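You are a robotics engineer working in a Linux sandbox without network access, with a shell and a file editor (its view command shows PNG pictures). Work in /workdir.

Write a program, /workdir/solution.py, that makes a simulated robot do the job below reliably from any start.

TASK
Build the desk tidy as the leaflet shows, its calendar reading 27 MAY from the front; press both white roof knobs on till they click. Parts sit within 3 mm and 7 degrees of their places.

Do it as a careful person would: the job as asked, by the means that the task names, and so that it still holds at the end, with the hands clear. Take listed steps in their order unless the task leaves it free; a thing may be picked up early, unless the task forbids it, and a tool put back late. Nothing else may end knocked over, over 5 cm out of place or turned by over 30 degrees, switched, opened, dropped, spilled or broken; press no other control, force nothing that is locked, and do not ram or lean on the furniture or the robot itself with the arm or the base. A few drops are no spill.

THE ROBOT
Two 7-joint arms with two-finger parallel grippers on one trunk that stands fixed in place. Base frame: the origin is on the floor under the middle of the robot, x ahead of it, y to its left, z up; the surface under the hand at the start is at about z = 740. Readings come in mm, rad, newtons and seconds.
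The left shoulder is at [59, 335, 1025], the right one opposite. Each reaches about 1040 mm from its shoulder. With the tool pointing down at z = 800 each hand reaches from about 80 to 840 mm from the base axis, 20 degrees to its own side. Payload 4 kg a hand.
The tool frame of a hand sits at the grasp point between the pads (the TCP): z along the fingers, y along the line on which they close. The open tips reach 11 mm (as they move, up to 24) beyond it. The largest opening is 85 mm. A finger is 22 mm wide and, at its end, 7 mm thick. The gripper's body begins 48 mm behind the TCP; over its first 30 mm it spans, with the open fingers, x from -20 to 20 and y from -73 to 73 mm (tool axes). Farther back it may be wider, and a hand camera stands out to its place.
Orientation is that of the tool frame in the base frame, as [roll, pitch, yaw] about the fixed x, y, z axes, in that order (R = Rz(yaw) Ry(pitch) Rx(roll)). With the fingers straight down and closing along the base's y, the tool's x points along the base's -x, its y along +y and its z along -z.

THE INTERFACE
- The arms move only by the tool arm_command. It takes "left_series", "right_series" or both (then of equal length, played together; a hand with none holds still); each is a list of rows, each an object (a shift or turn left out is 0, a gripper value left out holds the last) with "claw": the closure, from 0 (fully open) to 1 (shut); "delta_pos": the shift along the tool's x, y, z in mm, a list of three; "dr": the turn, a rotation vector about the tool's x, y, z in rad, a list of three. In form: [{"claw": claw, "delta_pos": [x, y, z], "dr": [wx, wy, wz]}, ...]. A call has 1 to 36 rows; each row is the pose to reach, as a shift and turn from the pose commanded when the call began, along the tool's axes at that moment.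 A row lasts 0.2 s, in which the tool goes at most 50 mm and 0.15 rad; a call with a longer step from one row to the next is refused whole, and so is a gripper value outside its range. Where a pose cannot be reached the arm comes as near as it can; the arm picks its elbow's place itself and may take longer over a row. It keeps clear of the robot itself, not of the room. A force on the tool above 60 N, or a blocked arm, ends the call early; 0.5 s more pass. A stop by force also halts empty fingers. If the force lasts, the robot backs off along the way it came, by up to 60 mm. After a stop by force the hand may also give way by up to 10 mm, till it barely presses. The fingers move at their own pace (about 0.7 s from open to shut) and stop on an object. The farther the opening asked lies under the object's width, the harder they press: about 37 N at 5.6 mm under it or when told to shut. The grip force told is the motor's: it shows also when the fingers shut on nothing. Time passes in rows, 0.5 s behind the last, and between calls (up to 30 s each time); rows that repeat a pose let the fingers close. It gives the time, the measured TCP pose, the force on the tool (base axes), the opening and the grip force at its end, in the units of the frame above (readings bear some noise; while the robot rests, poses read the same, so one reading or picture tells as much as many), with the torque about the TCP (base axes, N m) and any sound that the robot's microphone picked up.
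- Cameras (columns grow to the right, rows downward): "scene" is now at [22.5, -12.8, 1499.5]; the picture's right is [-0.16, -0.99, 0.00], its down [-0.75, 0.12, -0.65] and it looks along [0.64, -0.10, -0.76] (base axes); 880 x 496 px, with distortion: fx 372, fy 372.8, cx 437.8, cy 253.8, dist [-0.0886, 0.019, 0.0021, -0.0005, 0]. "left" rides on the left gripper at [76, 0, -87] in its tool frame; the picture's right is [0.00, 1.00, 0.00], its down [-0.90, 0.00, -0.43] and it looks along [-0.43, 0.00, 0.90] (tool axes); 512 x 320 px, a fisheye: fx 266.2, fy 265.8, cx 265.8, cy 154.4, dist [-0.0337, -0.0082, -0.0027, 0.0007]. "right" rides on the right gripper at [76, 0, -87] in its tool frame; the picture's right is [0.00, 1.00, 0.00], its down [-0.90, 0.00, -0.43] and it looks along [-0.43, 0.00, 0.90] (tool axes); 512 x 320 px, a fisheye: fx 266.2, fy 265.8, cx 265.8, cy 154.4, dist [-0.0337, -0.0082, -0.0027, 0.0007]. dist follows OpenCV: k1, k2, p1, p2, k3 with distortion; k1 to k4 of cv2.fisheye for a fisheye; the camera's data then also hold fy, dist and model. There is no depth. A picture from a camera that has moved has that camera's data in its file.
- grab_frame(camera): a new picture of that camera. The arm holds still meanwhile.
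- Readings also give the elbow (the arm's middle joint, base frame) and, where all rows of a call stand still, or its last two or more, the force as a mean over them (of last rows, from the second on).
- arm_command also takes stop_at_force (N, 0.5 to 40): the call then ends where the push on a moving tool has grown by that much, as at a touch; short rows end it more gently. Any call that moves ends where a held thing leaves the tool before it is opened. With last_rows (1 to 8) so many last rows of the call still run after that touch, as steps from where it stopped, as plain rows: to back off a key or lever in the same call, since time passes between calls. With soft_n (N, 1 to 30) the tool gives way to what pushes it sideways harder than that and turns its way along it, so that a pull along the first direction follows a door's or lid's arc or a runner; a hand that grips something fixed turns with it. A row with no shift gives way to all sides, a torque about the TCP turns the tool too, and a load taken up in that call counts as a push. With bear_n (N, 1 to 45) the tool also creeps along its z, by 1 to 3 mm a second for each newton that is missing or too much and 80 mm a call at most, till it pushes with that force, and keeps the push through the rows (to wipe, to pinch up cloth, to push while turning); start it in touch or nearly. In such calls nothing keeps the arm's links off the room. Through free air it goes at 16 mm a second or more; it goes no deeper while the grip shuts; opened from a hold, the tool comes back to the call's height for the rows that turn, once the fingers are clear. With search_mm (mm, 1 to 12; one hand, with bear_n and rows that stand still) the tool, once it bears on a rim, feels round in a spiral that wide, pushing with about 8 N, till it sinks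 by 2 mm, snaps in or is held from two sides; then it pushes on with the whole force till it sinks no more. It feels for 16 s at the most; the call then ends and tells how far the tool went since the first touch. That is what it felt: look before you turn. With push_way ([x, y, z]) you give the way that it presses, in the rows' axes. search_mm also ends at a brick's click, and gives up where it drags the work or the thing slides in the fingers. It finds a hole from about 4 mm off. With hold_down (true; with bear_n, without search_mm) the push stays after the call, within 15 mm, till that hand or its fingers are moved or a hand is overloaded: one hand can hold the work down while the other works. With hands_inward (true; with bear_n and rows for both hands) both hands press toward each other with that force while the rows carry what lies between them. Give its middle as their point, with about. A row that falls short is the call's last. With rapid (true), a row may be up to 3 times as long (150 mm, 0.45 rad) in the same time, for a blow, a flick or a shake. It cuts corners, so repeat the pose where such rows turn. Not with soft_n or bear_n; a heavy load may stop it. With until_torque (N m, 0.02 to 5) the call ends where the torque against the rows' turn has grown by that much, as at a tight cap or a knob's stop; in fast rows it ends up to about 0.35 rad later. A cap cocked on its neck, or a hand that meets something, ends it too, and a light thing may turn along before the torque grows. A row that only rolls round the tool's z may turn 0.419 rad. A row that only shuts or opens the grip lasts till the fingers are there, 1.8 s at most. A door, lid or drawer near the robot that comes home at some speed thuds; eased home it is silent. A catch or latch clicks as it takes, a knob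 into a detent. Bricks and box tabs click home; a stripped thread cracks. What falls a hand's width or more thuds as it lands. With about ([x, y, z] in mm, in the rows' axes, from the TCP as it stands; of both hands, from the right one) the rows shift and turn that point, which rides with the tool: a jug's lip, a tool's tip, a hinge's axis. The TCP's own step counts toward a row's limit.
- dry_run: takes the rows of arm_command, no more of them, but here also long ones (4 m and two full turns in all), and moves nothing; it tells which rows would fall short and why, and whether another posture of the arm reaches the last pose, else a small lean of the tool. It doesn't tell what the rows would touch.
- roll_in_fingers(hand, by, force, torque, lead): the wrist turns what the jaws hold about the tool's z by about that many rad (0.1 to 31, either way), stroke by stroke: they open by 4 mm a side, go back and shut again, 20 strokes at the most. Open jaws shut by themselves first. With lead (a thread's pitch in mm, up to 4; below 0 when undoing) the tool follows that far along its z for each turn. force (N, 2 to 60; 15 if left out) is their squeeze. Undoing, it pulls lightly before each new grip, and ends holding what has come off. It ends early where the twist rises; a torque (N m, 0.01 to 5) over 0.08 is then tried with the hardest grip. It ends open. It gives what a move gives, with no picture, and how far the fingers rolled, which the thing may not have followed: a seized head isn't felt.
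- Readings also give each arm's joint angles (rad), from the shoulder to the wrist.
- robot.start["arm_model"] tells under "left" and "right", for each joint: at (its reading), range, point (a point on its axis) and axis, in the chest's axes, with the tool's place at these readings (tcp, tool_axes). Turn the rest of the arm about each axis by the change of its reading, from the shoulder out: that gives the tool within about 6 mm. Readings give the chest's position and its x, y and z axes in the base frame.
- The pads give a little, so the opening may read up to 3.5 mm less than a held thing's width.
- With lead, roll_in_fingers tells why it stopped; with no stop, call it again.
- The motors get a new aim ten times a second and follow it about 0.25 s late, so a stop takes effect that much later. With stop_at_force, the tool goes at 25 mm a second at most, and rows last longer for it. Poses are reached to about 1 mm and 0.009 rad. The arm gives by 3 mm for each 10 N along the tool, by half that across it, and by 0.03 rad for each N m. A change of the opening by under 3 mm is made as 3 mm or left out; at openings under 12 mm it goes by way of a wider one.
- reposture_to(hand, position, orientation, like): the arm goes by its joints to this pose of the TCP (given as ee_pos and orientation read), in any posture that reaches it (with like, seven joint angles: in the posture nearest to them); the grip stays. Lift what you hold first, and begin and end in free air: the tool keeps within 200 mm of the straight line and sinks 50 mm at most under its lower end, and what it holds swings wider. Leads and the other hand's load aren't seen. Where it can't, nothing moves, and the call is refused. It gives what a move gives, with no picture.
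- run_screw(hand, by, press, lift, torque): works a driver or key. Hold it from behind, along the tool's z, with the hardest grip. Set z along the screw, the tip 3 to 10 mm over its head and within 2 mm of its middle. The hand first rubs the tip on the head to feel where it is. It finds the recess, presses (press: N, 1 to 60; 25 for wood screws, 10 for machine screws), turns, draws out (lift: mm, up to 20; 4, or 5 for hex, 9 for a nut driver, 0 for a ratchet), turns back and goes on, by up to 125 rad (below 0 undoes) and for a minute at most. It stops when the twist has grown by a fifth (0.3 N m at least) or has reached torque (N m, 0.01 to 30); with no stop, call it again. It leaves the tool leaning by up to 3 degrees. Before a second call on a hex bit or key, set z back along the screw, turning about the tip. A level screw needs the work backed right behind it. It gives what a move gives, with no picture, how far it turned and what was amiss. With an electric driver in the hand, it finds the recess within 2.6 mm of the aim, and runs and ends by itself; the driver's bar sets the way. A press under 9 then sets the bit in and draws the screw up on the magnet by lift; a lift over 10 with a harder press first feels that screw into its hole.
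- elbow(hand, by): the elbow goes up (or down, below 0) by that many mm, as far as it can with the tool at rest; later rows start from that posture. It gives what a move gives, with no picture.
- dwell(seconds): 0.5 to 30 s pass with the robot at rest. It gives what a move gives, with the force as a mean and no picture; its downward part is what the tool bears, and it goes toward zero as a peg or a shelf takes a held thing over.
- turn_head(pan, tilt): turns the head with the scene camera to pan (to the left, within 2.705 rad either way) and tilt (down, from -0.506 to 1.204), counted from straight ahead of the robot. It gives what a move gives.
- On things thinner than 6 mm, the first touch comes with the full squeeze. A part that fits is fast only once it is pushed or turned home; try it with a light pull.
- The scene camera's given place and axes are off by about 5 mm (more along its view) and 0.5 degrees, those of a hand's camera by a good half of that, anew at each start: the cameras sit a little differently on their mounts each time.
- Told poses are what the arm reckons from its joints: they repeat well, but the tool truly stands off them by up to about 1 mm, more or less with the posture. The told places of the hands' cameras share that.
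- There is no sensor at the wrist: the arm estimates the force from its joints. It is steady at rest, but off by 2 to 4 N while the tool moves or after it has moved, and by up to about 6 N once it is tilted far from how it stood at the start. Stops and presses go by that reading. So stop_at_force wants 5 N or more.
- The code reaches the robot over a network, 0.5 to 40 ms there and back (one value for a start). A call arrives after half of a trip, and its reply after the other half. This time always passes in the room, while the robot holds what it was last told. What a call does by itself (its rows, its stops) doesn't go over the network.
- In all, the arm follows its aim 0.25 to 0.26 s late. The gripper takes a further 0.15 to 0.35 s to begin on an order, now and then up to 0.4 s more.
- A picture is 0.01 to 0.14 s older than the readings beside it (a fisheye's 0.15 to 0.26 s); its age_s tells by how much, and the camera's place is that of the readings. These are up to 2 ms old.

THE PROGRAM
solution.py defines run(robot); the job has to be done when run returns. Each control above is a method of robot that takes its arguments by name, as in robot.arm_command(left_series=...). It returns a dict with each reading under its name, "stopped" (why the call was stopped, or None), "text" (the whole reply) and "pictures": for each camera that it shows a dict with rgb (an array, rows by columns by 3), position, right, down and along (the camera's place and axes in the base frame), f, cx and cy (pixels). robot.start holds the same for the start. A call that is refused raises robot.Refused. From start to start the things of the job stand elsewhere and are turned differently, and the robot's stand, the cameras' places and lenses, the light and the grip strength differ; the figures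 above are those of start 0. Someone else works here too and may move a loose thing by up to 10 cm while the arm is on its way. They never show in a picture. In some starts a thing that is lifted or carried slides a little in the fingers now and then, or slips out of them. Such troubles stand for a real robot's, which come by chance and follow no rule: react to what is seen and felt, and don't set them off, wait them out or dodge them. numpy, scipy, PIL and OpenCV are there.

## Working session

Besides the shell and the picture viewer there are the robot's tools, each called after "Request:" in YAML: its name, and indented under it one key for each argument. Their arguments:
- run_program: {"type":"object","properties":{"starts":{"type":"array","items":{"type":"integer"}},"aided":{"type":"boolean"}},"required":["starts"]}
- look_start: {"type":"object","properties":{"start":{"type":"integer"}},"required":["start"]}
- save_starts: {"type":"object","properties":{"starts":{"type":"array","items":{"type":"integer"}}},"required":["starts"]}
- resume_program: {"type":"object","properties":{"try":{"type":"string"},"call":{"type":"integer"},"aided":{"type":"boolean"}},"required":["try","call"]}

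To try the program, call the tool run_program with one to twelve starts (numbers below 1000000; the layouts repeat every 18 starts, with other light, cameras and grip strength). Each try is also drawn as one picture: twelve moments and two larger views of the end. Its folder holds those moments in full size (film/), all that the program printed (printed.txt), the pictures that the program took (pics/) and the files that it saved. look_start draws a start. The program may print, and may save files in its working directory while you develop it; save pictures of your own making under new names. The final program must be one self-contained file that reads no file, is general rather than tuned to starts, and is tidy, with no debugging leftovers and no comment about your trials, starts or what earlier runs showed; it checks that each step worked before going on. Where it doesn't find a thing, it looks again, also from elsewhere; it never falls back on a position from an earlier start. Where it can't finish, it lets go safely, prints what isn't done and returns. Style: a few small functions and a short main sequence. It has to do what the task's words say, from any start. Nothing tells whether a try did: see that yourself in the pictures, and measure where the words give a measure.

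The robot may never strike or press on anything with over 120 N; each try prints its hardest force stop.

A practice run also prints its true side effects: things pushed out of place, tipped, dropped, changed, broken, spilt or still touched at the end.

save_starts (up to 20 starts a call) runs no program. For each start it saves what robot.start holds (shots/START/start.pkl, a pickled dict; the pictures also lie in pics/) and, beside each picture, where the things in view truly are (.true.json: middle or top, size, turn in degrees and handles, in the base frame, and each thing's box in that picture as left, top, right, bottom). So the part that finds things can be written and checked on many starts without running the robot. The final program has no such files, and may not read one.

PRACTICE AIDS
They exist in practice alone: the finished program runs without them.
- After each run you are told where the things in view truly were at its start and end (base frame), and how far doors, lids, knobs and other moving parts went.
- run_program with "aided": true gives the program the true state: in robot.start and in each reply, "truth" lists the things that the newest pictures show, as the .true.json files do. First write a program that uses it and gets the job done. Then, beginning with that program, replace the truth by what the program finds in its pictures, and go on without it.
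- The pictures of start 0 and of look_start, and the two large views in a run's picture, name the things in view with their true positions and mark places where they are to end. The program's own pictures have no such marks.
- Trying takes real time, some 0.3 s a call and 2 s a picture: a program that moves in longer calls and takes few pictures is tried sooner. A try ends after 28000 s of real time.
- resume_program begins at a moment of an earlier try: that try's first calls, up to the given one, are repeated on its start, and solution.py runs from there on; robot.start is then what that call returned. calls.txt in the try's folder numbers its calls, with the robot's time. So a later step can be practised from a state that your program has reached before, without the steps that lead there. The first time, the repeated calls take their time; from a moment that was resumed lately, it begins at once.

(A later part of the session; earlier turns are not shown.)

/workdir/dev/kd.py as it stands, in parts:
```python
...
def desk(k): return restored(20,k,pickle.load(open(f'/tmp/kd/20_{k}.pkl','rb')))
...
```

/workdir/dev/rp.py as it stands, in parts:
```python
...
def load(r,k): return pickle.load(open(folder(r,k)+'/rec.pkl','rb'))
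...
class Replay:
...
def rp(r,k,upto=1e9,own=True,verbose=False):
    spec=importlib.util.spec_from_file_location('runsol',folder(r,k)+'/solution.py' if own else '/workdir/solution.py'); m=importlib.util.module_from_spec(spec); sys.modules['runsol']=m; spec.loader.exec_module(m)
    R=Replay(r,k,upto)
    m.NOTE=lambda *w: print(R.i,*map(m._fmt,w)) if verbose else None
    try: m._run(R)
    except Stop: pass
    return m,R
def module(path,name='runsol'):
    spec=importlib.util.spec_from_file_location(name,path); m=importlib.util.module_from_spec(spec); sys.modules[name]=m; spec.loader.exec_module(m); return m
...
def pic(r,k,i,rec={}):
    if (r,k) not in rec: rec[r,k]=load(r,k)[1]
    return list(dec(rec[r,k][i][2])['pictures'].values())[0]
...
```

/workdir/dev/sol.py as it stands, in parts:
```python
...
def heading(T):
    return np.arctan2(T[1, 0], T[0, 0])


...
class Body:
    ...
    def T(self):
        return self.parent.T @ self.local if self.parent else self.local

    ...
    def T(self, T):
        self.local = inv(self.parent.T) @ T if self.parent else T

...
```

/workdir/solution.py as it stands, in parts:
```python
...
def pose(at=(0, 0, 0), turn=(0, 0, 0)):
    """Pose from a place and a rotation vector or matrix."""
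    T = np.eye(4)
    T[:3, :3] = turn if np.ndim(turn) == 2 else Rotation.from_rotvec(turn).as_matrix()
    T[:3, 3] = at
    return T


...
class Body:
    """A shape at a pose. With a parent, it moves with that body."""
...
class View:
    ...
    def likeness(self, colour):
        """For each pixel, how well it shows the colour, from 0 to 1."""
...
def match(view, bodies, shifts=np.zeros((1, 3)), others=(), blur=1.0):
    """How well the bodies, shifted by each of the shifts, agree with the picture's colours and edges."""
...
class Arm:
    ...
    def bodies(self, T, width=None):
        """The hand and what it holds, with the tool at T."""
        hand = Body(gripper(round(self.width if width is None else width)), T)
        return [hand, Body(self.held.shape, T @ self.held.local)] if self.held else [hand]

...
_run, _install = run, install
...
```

Request:
run_program:
  starts: [501,512,513,514,515,516,517,518,519,520,521,522]
  aided: true

```text
start 501: the program ran to its end; ended at 1714 s after 1046 calls; force stops 0; side effects: none; picture: runs/031_start501/film.png
truly, at the start (base frame, mm): desk tidy base middle [565.0, 50.0, 746.0], turned -180.0 degrees; tidy back wall middle [758.0, -19.0, 783.0], turned -82.0 degrees; tall inner wall middle [764.0, 288.0, 798.0], turned -98.0 degrees; tall inner wall middle [746.0, 163.0, 798.0], turned -98.0 degrees; end wall middle [777.0, 378.0, 783.0], turned -98.0 degrees; end wall middle [758.0, 248.0, 783.0], turned -98.0 degrees; front panel middle [682.0, 361.0, 779.0], turned 82.0 degrees; front panel middle [668.0, 262.0, 779.0], turned -98.0 degrees; pen divider middle [752.0, 204.0, 779.0], turned -98.0 degrees; pen divider middle [771.0, 335.0, 779.0], turned -98.0 degrees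; little drawer middle [466.0, -162.0, 752.0], turned -173.0 degrees; calendar shelf middle [657.0, -548.0, 757.0], turned 118.0 degrees; green month bar middle [706.0, -182.0, 746.0], turned -7.0 degrees; blue month bar middle [630.0, -128.0, 746.0], turned 64.0 degrees; white month bar middle [698.0, -383.0, 752.0], turned -154.0 degrees; pink date cube middle [842.0, -371.0, 762.0], turned 78.0 degrees
truly, at the end (base frame, mm): desk tidy base middle [484.0, 37.0, 746.0], turned -90.0 degrees; tidy back wall middle [508.0, 37.0, 784.0], turned 90.0 degrees; tall inner wall middle [483.0, 75.0, 799.0], turned -90.0 degrees; tall inner wall middle [483.0, -1.0, 799.0], turned -90.0 degrees; end wall middle [484.0, 146.0, 784.0], turned -91.0 degrees; end wall middle [482.0, -72.0, 784.0], turned -90.0 degrees; front panel middle [459.0, 118.0, 788.0], turned 89.0 degrees; front panel middle [458.0, -44.0, 788.0], turned -90.0 degrees; pen divider middle [483.0, -38.0, 788.0], turned 90.0 degrees; pen divider middle [484.0, 111.0, 788.0], turned 89.0 degrees; little drawer middle [470.0, 37.0, 765.0], turned -90.0 degrees; calendar shelf middle [475.0, 37.0, 796.0], turned -91.0 degrees; white month bar middle [454.0, 37.0, 791.0], turned -90.0 degrees; pink date cube middle [465.0, 56.0, 815.0], turned -91.0 degrees; cream date cube middle [464.0, 18.0, 815.0], turned -91.0 degrees; tidy roof middle [474.0, 37.0, 840.0], turned 90.0 degrees
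cream cube: the other hand missed it

start 512: the program ran to its end; ended at 1496 s after 925 calls; force stops 0; side effects: none; picture: runs/031_start512/film.png
truly, at the start (base frame, mm): desk tidy base middle [472.0, 37.0, 746.0], turned -138.0 degrees; tidy back wall middle [728.0, 64.0, 783.0], turned -88.0 degrees; tall inner wall middle [572.0, 398.0, 798.0], turned -107.0 degrees; tall inner wall middle [535.0, 277.0, 798.0], turned -107.0 degrees; end wall middle [599.0, 485.0, 783.0], turned -107.0 degrees; end wall middle [560.0, 359.0, 783.0], turned -107.0 degrees; front panel middle [502.0, 482.0, 779.0], turned 73.0 degrees; front panel middle [472.0, 387.0, 779.0], turned -107.0 degrees; pen divider middle [547.0, 317.0, 779.0], turned -107.0 degrees; pen divider middle [586.0, 443.0, 779.0], turned -107.0 degrees; little drawer middle [627.0, -247.0, 758.0], turned -155.0 degrees; calendar shelf middle [498.0, -448.0, 757.0], turned -11.0 degrees; green month bar middle [744.0, -415.0, 746.0], turned 107.0 degrees; blue month bar middle [446.0, -255.0, 746.0], turned -55.0 degrees; white month bar middle [496.0, -327.0, 749.0], turned -157.0 degrees; pink date cube middle [564.0, -124.0, 764.0], turned 33.0 degrees
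truly, at the end (base frame, mm): desk tidy base middle [461.0, 27.0, 746.0], turned -99.0 degrees; tidy back wall middle [484.0, 23.0, 784.0], turned 81.0 degrees; tall inner wall middle [466.0, 64.0, 799.0], turned -100.0 degrees; tall inner wall middle [454.0, -10.0, 799.0], turned -100.0 degrees; end wall middle [477.0, 134.0, 784.0], turned -100.0 degrees; end wall middle [443.0, -80.0, 784.0], turned -99.0 degrees; front panel middle [448.0, 111.0, 788.0], turned 81.0 degrees; front panel middle [422.0, -48.0, 788.0], turned -99.0 degrees; pen divider middle [448.0, -47.0, 788.0], turned -99.0 degrees; pen divider middle [472.0, 101.0, 788.0], turned -100.0 degrees; little drawer middle [446.0, 30.0, 765.0], turned -100.0 degrees; calendar shelf middle [452.0, 29.0, 796.0], turned -99.0 degrees; white month bar middle [431.0, 32.0, 791.0], turned -100.0 degrees; pink date cube middle [445.0, 49.0, 815.0], turned -99.0 degrees; cream date cube middle [438.0, 13.0, 815.0], turned -99.0 degrees; tidy roof middle [451.0, 29.0, 840.0], turned 81.0 degrees

start 513: the program ran to its end; ended at 1637 s after 1001 calls; force stops 0; side effects: none; picture: runs/031_start513/film.png
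truly, at the start (base frame, mm): desk tidy base middle [551.0, 13.0, 746.0], turned -90.0 degrees; tidy back wall middle [662.0, -5.0, 783.0], turned -95.0 degrees; tall inner wall middle [661.0, 347.0, 798.0], turned -86.0 degrees; tall inner wall middle [669.0, 221.0, 798.0], turned -86.0 degrees; end wall middle [655.0, 438.0, 783.0], turned -86.0 degrees; end wall middle [663.0, 306.0, 783.0], turned -86.0 degrees; front panel middle [565.0, 401.0, 779.0], turned 94.0 degrees; front panel middle [571.0, 301.0, 779.0], turned -86.0 degrees; pen divider middle [666.0, 262.0, 779.0], turned -86.0 degrees; pen divider middle [657.0, 394.0, 779.0], turned -86.0 degrees; little drawer middle [373.0, -62.0, 752.0], turned 46.0 degrees; calendar shelf middle [845.0, -238.0, 757.0], turned -82.0 degrees; green month bar middle [404.0, -191.0, 746.0], turned 153.0 degrees; blue month bar middle [429.0, 20.0, 746.0], turned -7.0 degrees; white month bar middle [553.0, -216.0, 752.0], turned 156.0 degrees; pink date cube middle [685.0, -477.0, 758.0], turned -95.0 degrees
truly, at the end (base frame, mm): desk tidy base middle [551.0, 13.0, 746.0], turned -90.0 degrees; tidy back wall middle [576.0, 14.0, 784.0], turned -90.0 degrees; tall inner wall middle [551.0, 51.0, 799.0], turned -90.0 degrees; tall inner wall middle [551.0, -24.0, 799.0], turned -90.0 degrees; end wall middle [550.0, 122.0, 784.0], turned -90.0 degrees; end wall middle [551.0, -95.0, 784.0], turned -89.0 degrees; front panel middle [525.0, 95.0, 788.0], turned 90.0 degrees; front panel middle [526.0, -68.0, 788.0], turned -90.0 degrees; pen divider middle [551.0, -61.0, 788.0], turned -89.0 degrees; pen divider middle [550.0, 88.0, 788.0], turned -90.0 degrees; little drawer middle [537.0, 14.0, 765.0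], turned -90.0 degrees; calendar shelf middle [543.0, 13.0, 796.0], turned -90.0 degrees; white month bar middle [522.0, 14.0, 791.0], turned -90.0 degrees; pink date cube middle [532.0, 33.0, 815.0], turned -90.0 degrees; cream date cube middle [533.0, -4.0, 815.0], turned -90.0 degrees; tidy roof middle [542.0, 14.0, 840.0], turned -90.0 degrees
shelf: the fingers missed it

start 514: the program ran to its end; ended at 1531 s after 957 calls; force stops 0; side effects: none; picture: runs/031_start514/film.png
truly, at the start (base frame, mm): desk tidy base middle [360.0, 64.0, 746.0], turned 12.0 degrees; tidy back wall middle [666.0, -59.0, 783.0], turned -67.0 degrees; tall inner wall middle [516.0, 313.0, 798.0], turned -105.0 degrees; tall inner wall middle [484.0, 191.0, 798.0], turned -105.0 degrees; end wall middle [539.0, 401.0, 783.0], turned -105.0 degrees; end wall middle [505.0, 274.0, 783.0], turned -105.0 degrees; front panel middle [442.0, 395.0, 779.0], turned 75.0 degrees; front panel middle [417.0, 298.0, 779.0], turned -105.0 degrees; pen divider middle [494.0, 231.0, 779.0], turned -105.0 degrees; pen divider middle [528.0, 359.0, 779.0], turned -105.0 degrees; little drawer middle [683.0, -483.0, 758.0], turned -25.0 degrees; calendar shelf middle [491.0, -82.0, 757.0], turned -6.0 degrees; green month bar middle [368.0, -192.0, 746.0], turned -117.0 degrees; blue month bar middle [554.0, -36.0, 746.0], turned -91.0 degrees; white month bar middle [587.0, -408.0, 752.0], turned 17.0 degrees; pink date cube middle [482.0, -271.0, 763.0], turned 35.0 degrees
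truly, at the end (base frame, mm): desk tidy base middle [359.0, 16.0, 746.0], turned -98.0 degrees; tidy back wall middle [383.0, 12.0, 784.0], turned -98.0 degrees; tall inner wall middle [364.0, 53.0, 799.0], turned -98.0 degrees; tall inner wall middle [354.0, -21.0, 799.0], turned -99.0 degrees; end wall middle [373.0, 124.0, 784.0], turned -98.0 degrees; end wall middle [344.0, -92.0, 784.0], turned -98.0 degrees; front panel middle [345.0, 100.0, 788.0], turned 82.0 degrees; front panel middle [323.0, -61.0, 788.0], turned -98.0 degrees; pen divider middle [349.0, -58.0, 788.0], turned -98.0 degrees; pen divider middle [369.0, 90.0, 788.0], turned -98.0 degrees; little drawer middle [346.0, 18.0, 765.0], turned -98.0 degrees; calendar shelf middle [351.0, 17.0, 796.0], turned -98.0 degrees; white month bar middle [330.0, 21.0, 791.0], turned -98.0 degrees; pink date cube middle [343.0, 37.0, 815.0], turned -99.0 degrees; cream date cube middle [338.0, 1.0, 815.0], turned -99.0 degrees; tidy roof middle [350.0, 17.0, 840.0], turned 82.0 degrees
drawer: the fingers missed it

start 515: the program ran to its end; ended at 82 s after 26 calls; force stops 0; side effects: none; picture: runs/031_start515/film.png
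truly, at the start (base frame, mm): desk tidy base middle [449.0, 39.0, 746.0], turned 11.0 degrees; tidy back wall middle [725.0, -15.0, 783.0], turned -91.0 degrees; tall inner wall middle [601.0, 304.0, 798.0], turned -110.0 degrees; tall inner wall middle [558.0, 185.0, 798.0], turned -110.0 degrees; end wall middle [632.0, 390.0, 783.0], turned -110.0 degrees; end wall middle [587.0, 265.0, 783.0], turned -110.0 degrees; front panel middle [534.0, 392.0, 779.0], turned 70.0 degrees; front panel middle [501.0, 297.0, 779.0], turned -110.0 degrees; pen divider middle [572.0, 224.0, 779.0], turned -110.0 degrees; pen divider middle [617.0, 348.0, 779.0], turned -110.0 degrees; little drawer middle [887.0, -513.0, 752.0], turned -25.0 degrees; calendar shelf middle [664.0, -470.0, 761.0], turned -8.0 degrees; green month bar middle [362.0, -221.0, 746.0], turned 81.0 degrees; blue month bar middle [576.0, -78.0, 746.0], turned 2.0 degrees; white month bar middle [639.0, -265.0, 752.0], turned -168.0 degrees; pink date cube middle [479.0, -432.0, 758.0], turned 133.0 degrees
truly, at the end (base frame, mm): desk tidy base middle [449.0, 39.0, 746.0], turned 11.0 degrees; tidy back wall middle [725.0, -15.0, 783.0], turned -91.0 degrees; tall inner wall middle [601.0, 304.0, 798.0], turned -110.0 degrees; tall inner wall middle [558.0, 185.0, 798.0], turned -110.0 degrees; end wall middle [632.0, 390.0, 783.0], turned -110.0 degrees; end wall middle [587.0, 265.0, 783.0], turned -110.0 degrees; front panel middle [534.0, 392.0, 779.0], turned 70.0 degrees; front panel middle [501.0, 297.0, 779.0], turned -110.0 degrees; pen divider middle [572.0, 224.0, 779.0], turned -110.0 degrees; pen divider middle [617.0, 348.0, 779.0], turned -110.0 degrees; little drawer middle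 [887.0, -513.0, 752.0], turned -25.0 degrees; calendar shelf middle [664.0, -470.0, 761.0], turned -8.0 degrees; green month bar middle [362.0, -221.0, 746.0], turned 81.0 degrees; blue month bar middle [576.0, -78.0, 746.0], turned 2.0 degrees; white month bar middle [639.0, -265.0, 752.0], turned -168.0 degrees; pink date cube middle [479.0, -432.0, 758.0], turned 133.0 degrees
Stopped: the base is not to be found
Not done: back wall, left tall wall, right tall wall, left end wall, right end wall, left front panel, right front panel, left divider, right divider, drawer, shelf, green bar, blue bar, white bar, pink cube, cream cube, roof, left knob, right knob, flower

start 516: the program ran to its end; ended at 1593 s after 977 calls; force stops 0; side effects: none; picture: runs/031_start516/film.png
truly, at the start (base frame, mm): desk tidy base middle [572.0, -19.0, 746.0], turned -30.0 degrees; tidy back wall middle [809.0, 41.0, 783.0], turned -81.0 degrees; tall inner wall middle [684.0, 307.0, 798.0], turned -89.0 degrees; tall inner wall middle [686.0, 181.0, 798.0], turned -89.0 degrees; end wall middle [682.0, 398.0, 783.0], turned -89.0 degrees; end wall middle [685.0, 266.0, 783.0], turned -89.0 degrees; front panel middle [590.0, 365.0, 779.0], turned 91.0 degrees; front panel middle [593.0, 265.0, 779.0], turned -89.0 degrees; pen divider middle [686.0, 222.0, 779.0], turned -89.0 degrees; pen divider middle [683.0, 354.0, 779.0], turned -89.0 degrees; little drawer middle [751.0, -388.0, 758.0], turned -20.0 degrees; calendar shelf middle [560.0, -210.0, 757.0], turned -133.0 degrees; green month bar middle [668.0, -377.0, 752.0], turned -52.0 degrees; blue month bar middle [445.0, -353.0, 746.0], turned -146.0 degrees; white month bar middle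 [541.0, -392.0, 746.0], turned -121.0 degrees; pink date cube middle [754.0, -573.0, 758.0], turned 32.0 degrees
truly, at the end (base frame, mm): desk tidy base middle [480.0, 5.0, 746.0], turned -90.0 degrees; tidy back wall middle [504.0, 6.0, 784.0], turned -90.0 degrees; tall inner wall middle [479.0, 43.0, 799.0], turned -90.0 degrees; tall inner wall middle [479.0, -32.0, 799.0], turned -90.0 degrees; end wall middle [479.0, 114.0, 784.0], turned -91.0 degrees; end wall middle [479.0, -103.0, 784.0], turned -90.0 degrees; front panel middle [454.0, 87.0, 788.0], turned 90.0 degrees; front panel middle [454.0, -75.0, 788.0], turned -90.0 degrees; pen divider middle [479.0, -69.0, 788.0], turned -90.0 degrees; pen divider middle [480.0, 80.0, 788.0], turned -90.0 degrees; little drawer middle [465.0, 5.0, 765.0], turned -90.0 degrees; calendar shelf middle [472.0, 6.0, 796.0], turned -90.0 degrees; white month bar middle [450.0, 6.0, 791.0], turned -90.0 degrees; pink date cube middle [461.0, 25.0, 815.0], turned -90.0 degrees; cream date cube middle [461.0, -13.0, 815.0], turned -90.0 degrees; tidy roof middle [470.0, 5.0, 840.0], turned -90.0 degrees
green bar: there is no way to grip it as it lies
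roof: there is no way to grip it as it lies

start 517: the program ran to its end; ended at 1673 s after 1015 calls; force stops 0; side effects: none; picture: runs/031_start517/film.png
truly, at the start (base frame, mm): desk tidy base middle [629.0, 85.0, 746.0], turned 93.0 degrees; tidy back wall middle [763.0, 77.0, 783.0], turned -89.0 degrees; tall inner wall middle [698.0, 402.0, 798.0], turned -104.0 degrees; tall inner wall middle [668.0, 279.0, 798.0], turned -104.0 degrees; end wall middle [720.0, 490.0, 783.0], turned -104.0 degrees; end wall middle [688.0, 362.0, 783.0], turned -104.0 degrees; front panel middle [623.0, 482.0, 779.0], turned 76.0 degrees; front panel middle [599.0, 385.0, 779.0], turned -104.0 degrees; pen divider middle [678.0, 319.0, 779.0], turned -104.0 degrees; pen divider middle [709.0, 447.0, 779.0], turned -104.0 degrees; little drawer middle [717.0, -461.0, 752.0], turned 2.0 degrees; calendar shelf middle [490.0, -256.0, 757.0], turned -7.0 degrees; green month bar middle [461.0, 53.0, 746.0], turned -68.0 degrees; blue month bar middle [395.0, -107.0, 746.0], turned -179.0 degrees; white month bar middle [822.0, -270.0, 752.0], turned -124.0 degrees; pink date cube middle [511.0, -463.0, 758.0], turned -171.0 degrees
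truly, at the end (base frame, mm): desk tidy base middle [559.0, 85.0, 746.0], turned -86.0 degrees; tidy back wall middle [584.0, 87.0, 784.0], turned 94.0 degrees; tall inner wall middle [556.0, 123.0, 799.0], turned -87.0 degrees; tall inner wall middle [561.0, 48.0, 799.0], turned -87.0 degrees; end wall middle [551.0, 194.0, 784.0], turned -87.0 degrees; end wall middle [566.0, -23.0, 784.0], turned -86.0 degrees; front panel middle [528.0, 165.0, 788.0], turned 94.0 degrees; front panel middle [539.0, 3.0, 788.0], turned -86.0 degrees; pen divider middle [564.0, 11.0, 788.0], turned -86.0 degrees; pen divider middle [554.0, 160.0, 788.0], turned -86.0 degrees; little drawer middle [544.0, 85.0, 765.0], turned -87.0 degrees; calendar shelf middle [551.0, 85.0, 796.0], turned -86.0 degrees; white month bar middle [530.0, 84.0, 791.0], turned -86.0 degrees; pink date cube middle [539.0, 104.0, 815.0], turned -87.0 degrees; cream date cube middle [541.0, 66.0, 815.0], turned -87.0 degrees; tidy roof middle [550.0, 85.0, 840.0], turned -87.0 degrees
blue bar: it is not as it was

start 518: the program ran to its end; ended at 1470 s after 941 calls; force stops 0; side effects: none; picture: runs/031_start518/film.png
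truly, at the start (base frame, mm): desk tidy base middle [455.0, 4.0, 746.0], turned -87.0 degrees; tidy back wall middle [690.0, 98.0, 783.0], turned -94.0 degrees; tall inner wall middle [523.0, 333.0, 798.0], turned -81.0 degrees; tall inner wall middle [543.0, 208.0, 798.0], turned -81.0 degrees; end wall middle [509.0, 423.0, 783.0], turned -81.0 degrees; end wall middle [530.0, 292.0, 783.0], turned -81.0 degrees; front panel middle [423.0, 378.0, 779.0], turned 99.0 degrees; front panel middle [439.0, 279.0, 779.0], turned -81.0 degrees; pen divider middle [537.0, 249.0, 779.0], turned -81.0 degrees; pen divider middle [516.0, 379.0, 779.0], turned -81.0 degrees; little drawer middle [564.0, 67.0, 752.0], turned 158.0 degrees; calendar shelf middle [622.0, -414.0, 763.0], turned -1.0 degrees; green month bar middle [402.0, -448.0, 746.0], turned 92.0 degrees; blue month bar middle [663.0, -304.0, 752.0], turned -12.0 degrees; white month bar middle [413.0, -340.0, 746.0], turned 177.0 degrees; pink date cube middle [349.0, -145.0, 758.0], turned 75.0 degrees
truly, at the end (base frame, mm): desk tidy base middle [455.0, 4.0, 746.0], turned -87.0 degrees; tidy back wall middle [479.0, 5.0, 784.0], turned -88.0 degrees; tall inner wall middle [453.0, 41.0, 799.0], turned -88.0 degrees; tall inner wall middle [456.0, -34.0, 799.0], turned -88.0 degrees; end wall middle [450.0, 112.0, 784.0], turned -88.0 degrees; end wall middle [459.0, -105.0, 784.0], turned -87.0 degrees; front panel middle [426.0, 84.0, 788.0], turned 92.0 degrees; front panel middle [433.0, -78.0, 788.0], turned -87.0 degrees; pen divider middle [458.0, -71.0, 788.0], turned -87.0 degrees; pen divider middle [451.0, 78.0, 788.0], turned -88.0 degrees; little drawer middle [441.0, 3.0, 765.0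], turned -88.0 degrees; calendar shelf middle [447.0, 4.0, 796.0], turned -88.0 degrees; white month bar middle [425.0, 2.0, 791.0], turned -87.0 degrees; pink date cube middle [435.0, 21.0, 815.0], turned -88.0 degrees; cream date cube middle [437.0, -15.0, 815.0], turned -88.0 degrees; tidy roof middle [446.0, 4.0, 840.0], turned -88.0 degrees
green bar: it is not as it was

start 519: the program ran to its end; ended at 382 s after 160 calls; force stops 0; side effects: tidy inner left is still touched; picture: runs/031_start519/film.png
truly, at the start (base frame, mm): desk tidy base middle [565.0, 50.0, 746.0], turned -180.0 degrees; tidy back wall middle [758.0, -19.0, 783.0], turned -82.0 degrees; tall inner wall middle [764.0, 288.0, 798.0], turned -98.0 degrees; tall inner wall middle [746.0, 163.0, 798.0], turned -98.0 degrees; end wall middle [777.0, 378.0, 783.0], turned -98.0 degrees; end wall middle [758.0, 248.0, 783.0], turned -98.0 degrees; front panel middle [682.0, 361.0, 779.0], turned 82.0 degrees; front panel middle [668.0, 262.0, 779.0], turned -98.0 degrees; pen divider middle [752.0, 204.0, 779.0], turned -98.0 degrees; pen divider middle [771.0, 335.0, 779.0], turned -98.0 degrees; little drawer middle [466.0, -162.0, 752.0], turned -173.0 degrees; calendar shelf middle [657.0, -548.0, 757.0], turned 118.0 degrees; green month bar middle [706.0, -182.0, 746.0], turned -7.0 degrees; blue month bar middle [630.0, -128.0, 746.0], turned 64.0 degrees; white month bar middle [698.0, -383.0, 752.0], turned -154.0 degrees; pink date cube middle [842.0, -371.0, 762.0], turned 78.0 degrees
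truly, at the end (base frame, mm): desk tidy base middle [481.0, 37.0, 746.0], turned -90.0 degrees; tidy back wall middle [505.0, 37.0, 784.0], turned 90.0 degrees; tall inner wall middle [480.0, 291.0, 908.0], turned 52.0 degrees; tall inner wall middle [746.0, 163.0, 798.0], turned -98.0 degrees; end wall middle [777.0, 378.0, 783.0], turned -98.0 degrees; end wall middle [758.0, 248.0, 783.0], turned -98.0 degrees; front panel middle [682.0, 361.0, 779.0], turned 82.0 degrees; front panel middle [668.0, 262.0, 779.0], turned -98.0 degrees; pen divider middle [752.0, 204.0, 779.0], turned -98.0 degrees; pen divider middle [772.0, 339.0, 779.0], turned -98.0 degrees; little drawer middle [466.0, -162.0, 752.0], turned -173.0 degrees; calendar shelf middle [657.0, -548.0, 757.0], turned 118.0 degrees; green month bar middle [706.0, -182.0, 746.0], turned -7.0 degrees; blue month bar middle [630.0, -128.0, 746.0], turned 64.0 degrees; white month bar middle [698.0, -383.0, 752.0], turned -154.0 degrees; pink date cube middle [842.0, -371.0, 762.0], turned 78.0 degrees
left tall wall: it slipped out of the fingers
left tall wall: the left arm has no free way; trying again
left tall wall: the left arm has no free way; trying again
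left tall wall: the left arm has no free way
left tall wall: the left arm has no free way
left tall wall: the left arm has no free way
left tall wall: the left arm has no free way
left tall wall: the left arm has no free way
left tall wall: the left arm has no free way
left tall wall: the left arm has no free way
left tall wall: the left arm has no free way
left tall wall: the left arm has no free way
left tall wall: the left arm has no free way
left tall wall: the left arm has no free way
Stopped: the left tall wall would not go in its place
Not done: left tall wall, right tall wall, left end wall, right end wall, left front panel, right front panel, left divider, right divider, drawer, shelf, green bar, blue bar, white bar, pink cube, cream cube, roof, left knob, right knob, flower
left arm: the left arm has no free way
left arm: the left arm has no free way
left arm: the left arm has no free way
left arm: the left arm has no free way
right arm: the left arm has no free way
right arm: the left arm has no free way
right arm: the left arm has no free way
right arm: the left arm has no free way

start 520: the program ran to its end; ended at 1600 s after 990 calls; force stops 0; side effects: none; picture: runs/031_start520/film.png
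truly, at the start (base frame, mm): desk tidy base middle [452.0, 224.0, 746.0], turned 59.0 degrees; tidy back wall middle [792.0, 80.0, 783.0], turned -86.0 degrees; tall inner wall middle [735.0, 415.0, 798.0], turned -76.0 degrees; tall inner wall middle [766.0, 293.0, 798.0], turned -76.0 degrees; end wall middle [712.0, 503.0, 783.0], turned -76.0 degrees; end wall middle [745.0, 375.0, 783.0], turned -76.0 degrees; front panel middle [631.0, 450.0, 779.0], turned 104.0 degrees; front panel middle [656.0, 353.0, 779.0], turned -76.0 degrees; pen divider middle [756.0, 333.0, 779.0], turned -76.0 degrees; pen divider middle [723.0, 461.0, 779.0], turned -76.0 degrees; little drawer middle [678.0, -252.0, 758.0], turned 28.0 degrees; calendar shelf middle [478.0, -206.0, 757.0], turned 10.0 degrees; green month bar middle [598.0, -103.0, 752.0], turned 167.0 degrees; blue month bar middle [592.0, 78.0, 746.0], turned 96.0 degrees; white month bar middle [893.0, -236.0, 746.0], turned 150.0 degrees; pink date cube middle [816.0, -282.0, 764.0], turned 77.0 degrees
truly, at the end (base frame, mm): desk tidy base middle [476.0, 23.0, 746.0], turned -91.0 degrees; tidy back wall middle [500.0, 23.0, 784.0], turned 89.0 degrees; tall inner wall middle [475.0, 61.0, 799.0], turned -92.0 degrees; tall inner wall middle [474.0, -14.0, 799.0], turned -92.0 degrees; end wall middle [477.0, 132.0, 784.0], turned -92.0 degrees; end wall middle [473.0, -86.0, 784.0], turned -91.0 degrees; front panel middle [451.0, 105.0, 788.0], turned 89.0 degrees; front panel middle [448.0, -57.0, 788.0], turned -91.0 degrees; pen divider middle [473.0, -51.0, 788.0], turned 89.0 degrees; pen divider middle [476.0, 98.0, 788.0], turned -92.0 degrees; little drawer middle [461.0, 24.0, 765.0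], turned -91.0 degrees; calendar shelf middle [467.0, 24.0, 796.0], turned -91.0 degrees; white month bar middle [445.0, 24.0, 791.0], turned -92.0 degrees; pink date cube middle [457.0, 43.0, 815.0], turned -92.0 degrees; cream date cube middle [455.0, 5.0, 815.0], turned -92.0 degrees; tidy roof middle [466.0, 24.0, 840.0], turned -92.0 degrees
green bar: it slipped out of the fingers

start 521: the program ran to its end; ended at 1633 s after 997 calls; force stops 0; side effects: none; picture: runs/031_start521/film.png
truly, at the start (base frame, mm): desk tidy base middle [560.0, -65.0, 746.0], turned 167.0 degrees; tidy back wall middle [783.0, 0.0, 783.0], turned -87.0 degrees; tall inner wall middle [642.0, 312.0, 798.0], turned -100.0 degrees; tall inner wall middle [620.0, 188.0, 798.0], turned -100.0 degrees; end wall middle [658.0, 401.0, 783.0], turned -100.0 degrees; end wall middle [635.0, 272.0, 783.0], turned -100.0 degrees; front panel middle [562.0, 387.0, 779.0], turned 80.0 degrees; front panel middle [545.0, 289.0, 779.0], turned -100.0 degrees; pen divider middle [627.0, 228.0, 779.0], turned -100.0 degrees; pen divider middle [651.0, 358.0, 779.0], turned -100.0 degrees; little drawer middle [824.0, -485.0, 752.0], turned -95.0 degrees; calendar shelf middle [746.0, -364.0, 763.0], turned 31.0 degrees; green month bar middle [575.0, 110.0, 746.0], turned -18.0 degrees; blue month bar middle [433.0, -277.0, 746.0], turned 100.0 degrees; white month bar middle [979.0, -279.0, 746.0], turned -39.0 degrees; pink date cube middle [621.0, -294.0, 764.0], turned 104.0 degrees
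truly, at the end (base frame, mm): desk tidy base middle [452.0, -4.0, 746.0], turned -93.0 degrees; tidy back wall middle [476.0, -5.0, 784.0], turned -93.0 degrees; tall inner wall middle [452.0, 34.0, 799.0], turned -93.0 degrees; tall inner wall middle [449.0, -41.0, 799.0], turned -93.0 degrees; end wall middle [455.0, 105.0, 784.0], turned -93.0 degrees; end wall middle [446.0, -112.0, 784.0], turned -92.0 degrees; front panel middle [429.0, 78.0, 788.0], turned 88.0 degrees; front panel middle [422.0, -83.0, 788.0], turned -93.0 degrees; pen divider middle [447.0, -78.0, 788.0], turned -92.0 degrees; pen divider middle [454.0, 71.0, 788.0], turned -93.0 degrees; little drawer middle [437.0, -4.0, 765.0], turned -93.0 degrees; calendar shelf middle [443.0, -4.0, 796.0], turned -93.0 degrees; white month bar middle [421.0, -2.0, 791.0], turned -92.0 degrees; pink date cube middle [433.0, 16.0, 815.0], turned -93.0 degrees; cream date cube middle [431.0, -21.0, 815.0], turned -93.0 degrees; tidy roof middle [442.0, -3.0, 840.0], turned -93.0 degrees
white bar: there is no way to grip it as it lies
white bar: its faces cannot be read

start 522: the program ran to its end; ended at 1469 s after 940 calls; force stops 0; side effects: none; picture: runs/031_start522/film.png
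truly, at the start (base frame, mm): desk tidy base middle [582.0, -36.0, 746.0], turned 154.0 degrees; tidy back wall middle [788.0, -48.0, 783.0], turned -88.0 degrees; tall inner wall middle [735.0, 291.0, 798.0], turned -78.0 degrees; tall inner wall middle [762.0, 167.0, 798.0], turned -78.0 degrees; end wall middle [716.0, 380.0, 783.0], turned -78.0 degrees; end wall middle [744.0, 251.0, 783.0], turned -78.0 degrees; front panel middle [632.0, 330.0, 779.0], turned 102.0 degrees; front panel middle [654.0, 232.0, 779.0], turned -78.0 degrees; pen divider middle [753.0, 208.0, 779.0], turned -78.0 degrees; pen divider middle [725.0, 337.0, 779.0], turned -78.0 degrees; little drawer middle [474.0, -411.0, 752.0], turned 178.0 degrees; calendar shelf middle [436.0, -310.0, 757.0], turned 172.0 degrees; green month bar middle [495.0, -209.0, 746.0], turned -139.0 degrees; blue month bar middle [776.0, -400.0, 752.0], turned -6.0 degrees; white month bar middle [749.0, -456.0, 752.0], turned -179.0 degrees; pink date cube middle [615.0, -178.0, 758.0], turned -104.0 degrees
truly, at the end (base frame, mm): desk tidy base middle [486.0, 13.0, 746.0], turned -96.0 degrees; tidy back wall middle [510.0, 10.0, 784.0], turned -96.0 degrees; tall inner wall middle [490.0, 50.0, 799.0], turned -97.0 degrees; tall inner wall middle [482.0, -25.0, 799.0], turned -96.0 degrees; end wall middle [497.0, 121.0, 784.0], turned -97.0 degrees; end wall middle [474.0, -95.0, 784.0], turned -96.0 degrees; front panel middle [469.0, 96.0, 788.0], turned 84.0 degrees; front panel middle [452.0, -65.0, 788.0], turned -96.0 degrees; pen divider middle [478.0, -61.0, 788.0], turned 85.0 degrees; pen divider middle [494.0, 87.0, 788.0], turned -97.0 degrees; little drawer middle [472.0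, 14.0, 765.0], turned -96.0 degrees; calendar shelf middle [478.0, 14.0, 796.0], turned -97.0 degrees; white month bar middle [456.0, 16.0, 791.0], turned -97.0 degrees; pink date cube middle [469.0, 34.0, 815.0], turned -96.0 degrees; cream date cube middle [465.0, -4.0, 815.0], turned -97.0 degrees; tidy roof middle [477.0, 14.0, 840.0], turned -96.0 degrees
roof: there is no way to grip it as it lies
```

```bash
cd /workdir/dev; cut -c1-140 ../runs/031_start515/log.txt | head -20; echo; sed -n '/===== left tall/,$p' ../runs/031_start519/log.txt | cut -c1-150 | head -34; python judge.py 31 2>&1 | grep '|' | cut -c1-150
```

```text
23@73 tidy 0.00 [0.] [ 876.33 -124.68  753.  ] 90.70
23@73 tidy 0.33 [0.3] [ 879.93 -129.14  753.  ] -89.23
26@82 CRASH the base is not to be found Traceback (most recent call last):
  File "solution.py", line 2471, in run
    take_stock(desk)
    ~~~~~~~~~~^^^^^^
  File "solution.py", line 2464, in take_stock
    calibrate(desk, arm)
    ~~~~~~~~~^^^^^^^^^^^
  File "solution.py", line 1656, in calibrate
    raise Trouble("the base is not to be found")
<run_path>.Trouble: the base is not to be found

26@82 END real 186.35

88@202 ===== left tall wall
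95@215 settle left tall wall 0.81 0.79 0.57 [764.43 287.57 798.05] [-0.01  0.    1.  ]
95@215 plan left tall wall left slack 0.00 w 6 final True tilts [15. 15.]
98@220 settle left tall wall 0.79 0.78 0.57 [764.51 287.9  798.13] [-0.01  0.01  1.  ]
101@226 grip 6 6.00
103@229 STOPPED arm_command stopped in row 5 (left hand): the held thing left the tool; the commanded pose is now the measured one
103@229 MISHAP it slipped out of the fingers
107@235 promise 0.39 [766.46 321.15 748.75]
110@241 locate 3.57
113@248 locate 2.50
116@257 locate 2.23
116@257 settle left tall wall 0.74 0.74 0.85 [766.53 322.31 799.05] [ 0.6 -0.   0.8]
116@257 handover 1.16 [511.15 290.06 876.1 ]
116@257 plan left tall wall right slack 0.00 w 6 final True tilts [15. 15.]
116@257 plan left tall wall left slack 0.00 w 76.00 final False tilts [33. 33.]
121@277 settle left tall wall 0.75 0.70 0.86 [766.42 322.32 799.22] [ 0.59 -0.    0.8 ]
124@284 grip 76.00 76.00
128@288 REFUSED reposture_to it found no way there; nothing moved
136@303 held [0.3  0.61 0.61] 0.60 [ 0.41  1.84  0.51 -0.01 -0.32 -4.08]
141@310 held [0.62 0.79 0.2 ] 0.90 [-0.29 -0.5   0.22 -0.17 -0.08  0.24]
144@316 grip 6 6.00
146@319 travel left -34.11 []
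146@319 travel left -34.11 []
146@319 travel left -34.11 []
146@319 MISHAP the left arm has no free way
147@327 travel left -34.32 []
147@327 MISHAP the left arm has no free way
148@330 travel left -34.32 []
148@330 MISHAP the left arm has no free way
149@334 travel left -34.32 []
149@334 MISHAP the left arm has no free way
150@337 travel left -34.32 []
150@337 MISHAP the left arm has no free way
151@340 travel left -34.32 []
513 | green month bar@1000 [-2.   1.5  0. ] 0 tilt 0
515 | tidy back wall@25 [-260.6   81.7   -1. ] -12 tilt 0 | tall inner wall L@25 [ -97.1 -121.5   -1. ] -31 tilt 0 | end wall L@25 [ -70.1 -194.5   -1
517 | blue month bar@1014 [-2.2  1.6  0. ] 0 tilt 0
519 | tall inner wall L@159 [-88.2 266.   -1. ] -8 tilt 0 | end wall L@159 [-102.5  278.    -1. ] -8 tilt 0 | front panel L@159 [-144.5  213.    -9. ]
```

```bash
cd /workdir/dev; rm -f /tmp/a.png; cat > /tmp/u.py <<'E'
import sys; sys.path.insert(0,'/workdir/dev')
from rp import *
m,R=rp(31,515,upto=7)
d=R.frames['run']['desk']
for n in 'table mat rack stand base'.split(): T=getattr(d,n).T; print(n,T[:3,3],m.heading(T)/m.DEG)
st,rec=load(31,515)
ims=[pic(31,515,i)['rgb'] for i,c in enumerate(rec) if c[0]=='grab_frame']
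print([(i,c[0],c[1].get('camera')) for i,c in enumerate(rec)])
cv2.imwrite('/tmp/a.png',ims[0][...,::-1])
E
python /tmp/u.py
```

```text
table [625.02 -38.62 740.  ] 0.05772198834899514
mat [ 660.93 -315.12  740.  ] -1.1221849062951506
rack [591.07 287.22 752.02] -110.01567560119501
stand [722.43 -15.82 752.  ] -91.4469206121131
base [ 885.52 -132.34  753.  ] 78.53453627095699
[(0, 'reposture_to', None), (1, 'reposture_to', None), (2, 'turn_head', None), (3, 'grab_frame', 'scene'), (4, 'turn_head', None), (5, 'grab_frame', 'scene'), (6, 'turn_head', None), (7, 'grab_frame', 'scene'), (8, 'reposture_to', None), (9, 'dwell', None), (10, 'grab_frame', 'left'), (11, 'reposture_to', None), (12, 'dwell', None), (13, 'grab_frame', 'left'), (14, 'reposture_to', None), (15, 'dwell', None), (16, 'grab_frame', 'left'), (17, 'reposture_to', None), (18, 'dwell', None), (19, 'grab_frame', 'left'), (20, 'reposture_to', None), (21, 'dwell', None), (22, 'grab_frame', 'left'), (23, 'reposture_to', None), (24, 'turn_head', None), (25, 'grab_frame', 'scene')]
```

View /tmp/a.png

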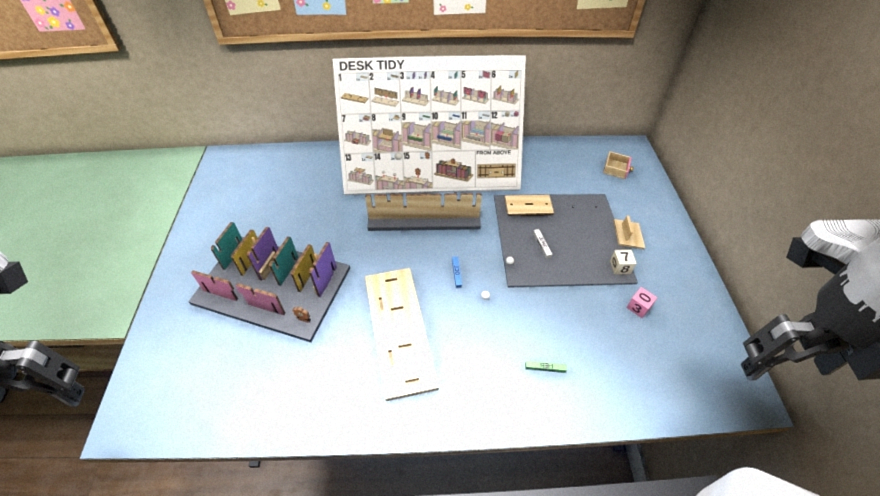

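```bash
cd /workdir/dev; rm -f /tmp/a.png; cat > /tmp/u.py <<'E'
import sys; sys.path.insert(0,'/workdir/dev')
from rp import *
m=module('/workdir/solution.py'); R=Replay(31,515,8); m.NOTE=lambda *w:None
sp=m.spot; V=[]
def spot(desk,view,bodies,*a,**k):
    f=sp(desk,view,bodies,*a,**k)
    if bodies[0] is desk.base or bodies[0].shape is m.BACK_WALL:
        print('base' if bodies[0] is desk.base else 'wall',[(round(float(s),3),T[:2,3].round().tolist()) for s,T in f])
        if bodies[0] is desk.base: V.append(view)
    return f
m.spot=spot
try: m._run(R)
except Stop: pass
v=V[0]; print(np.exp(v.top)-4, v.camera.grey, v.rgb[340,400],v.rgb[365,410],v.rgb[300,395],v.rgb[340,450],v.rgb[380,410])
print(m.match(v,[m.Body(m.BASE,m.pose([449,39,753],m.Z*11*m.DEG))]))
c=(slice(240,420),slice(330,480))
cv2.imwrite('/tmp/a.png',cv2.resize(np.hstack([v.rgb[c][...,::-1],np.dstack([255*v.likeness('wood')[c]]*3)]),None,fx=3,fy=3))
E
python /tmp/u.py; cat t28.py
```

```text
wall [(0.446, [728.0, -15.0]), (0.25, [728.0, -82.0]), (0.167, [720.0, -163.0]), (0.146, [842.0, -128.0])]
base [(0.238, [745.0, -18.0]), (0.201, [936.0, -143.0]), (0.169, [442.0, 42.0]), (0.145, [939.0, 78.0])]
[255. 255. 255.] [0.01 0.02] [254.12 253.24 253.67] [254.77 254.86 255.  ] [251.01 250.52 251.01] [247.67 253.72 252.76] [160.58 143.31 118.91]
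[0.15]
from sv import *
import pv,glob,re,os
KNOBS={0:[(543,-436),(929,-332)],1:[(492,-516),(607,-450)],2:[(704,-537),(869,-403)],3:[(444,-147),(444,12)],4:[(515,-400),(804,-108)],5:[(539,-390),(701,-420)],6:[(575,-305),(764,-125)],7:[(531,-361),(781,-357)],8:[(805,-74),(863,-317)],9:[(444,-266),(333,-173)],10:[(664,-380),(420,-124)],11:[(596,-188),(517,-129)],12:[(1042,-431),(939,-386)],13:[(755,-122),(936,-258)],14:[(550,-345),(753,-362)],15:[(492,-377),(670,-397)],16:[(604,-212),(690,-422)],17:[(636,-342),(655,-236)]}
def parked():
    seen={}
    for r in sorted(glob.glob('/workdir/runs/0*')):
        n,k=map(int,re.findall(r'(\d+)_start(\d+)',r)[0]); fs=sorted(glob.glob(r+'/pics/*_scene.png'))
        if n>=7 and len(fs)>1: seen[k]=fs[1]
    for k in sorted(seen):
        T=[]
        for j in range(k%18,260,18):
            if os.path.exists(f'/workdir/shots/{j}'):
                t=json.load(open(f'/workdir/shots/{j}/pics/000_scene.true.json'))['things']; have={x['name'] for x in T}; T+=[x for x in t if x['name'] not in have]
        yield k,R(k%18).start,pv.picture(seen[k]),T
def report(k,d,T,loose=True):
    out=[]; ew=tr(T,'end wall')
    for n,m in NAMES.items():
        b=d.base if m=='base' else d.parts[m]; t=tr(T,n)
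        if t and (loose or m in('base','back wall')):
            e=999 if b.local is None else np.linalg.norm(b.middle[:2]-t[0]['centre'][:2])
            if e>24: out.append('%s %.0f'%(m.upper() if m in('base','back wall') else m,e))
    for xy in KNOBS[k%18]*loose:
        e=min(999 if d.parts[n].local is None else np.linalg.norm(d.parts[n].T[:2,3]-xy) for n in('left knob','right knob'))
        if e>26: out.append('knob%s'%(xy,))
    e=np.linalg.norm((d.parts['left end wall'].middle-ew[0]['centre'])[:2]) if d.rack.local is not None and ew else 999
    if e>24: out.append('RACK %.0f'%e)
    if out: print(k,k%18,*out,[None if d.parts[n].local is None else d.parts[n].T[:2,3].astype(int).tolist() for n in('left knob','right knob')],sep=' | ',flush=True)
if __name__=='__main__':
  os.makedirs('/tmp/fu',exist_ok=True)
  for i,(k,s,p,T) in enumerate(parked()):
    if i%2!=int(sys.argv[1]): continue
    d,v=view_of(s,p,True)
    if len(sys.argv)>2:
        st=pickle.load(open(f'/tmp/fu/{k}.pkl','rb')); d=pv.restored(0,k%18,st); v.camera=d.head; ok=True
    else:
        ok=find_furniture(d,v); pickle.dump(pv.state(d),open(f'/tmp/fu/{k}.pkl','wb'))
    if ok: find_loose(d,v)
    report(k,d,T); pickle.dump(pv.state(d),open(f"/tmp/fu/all{k}.pkl","wb"))[ WARN:0@18.546] global loadsave.cpp:1063 imwrite_ Unsupported depth image for selected encoder is fallbacked to CV_8U.
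```

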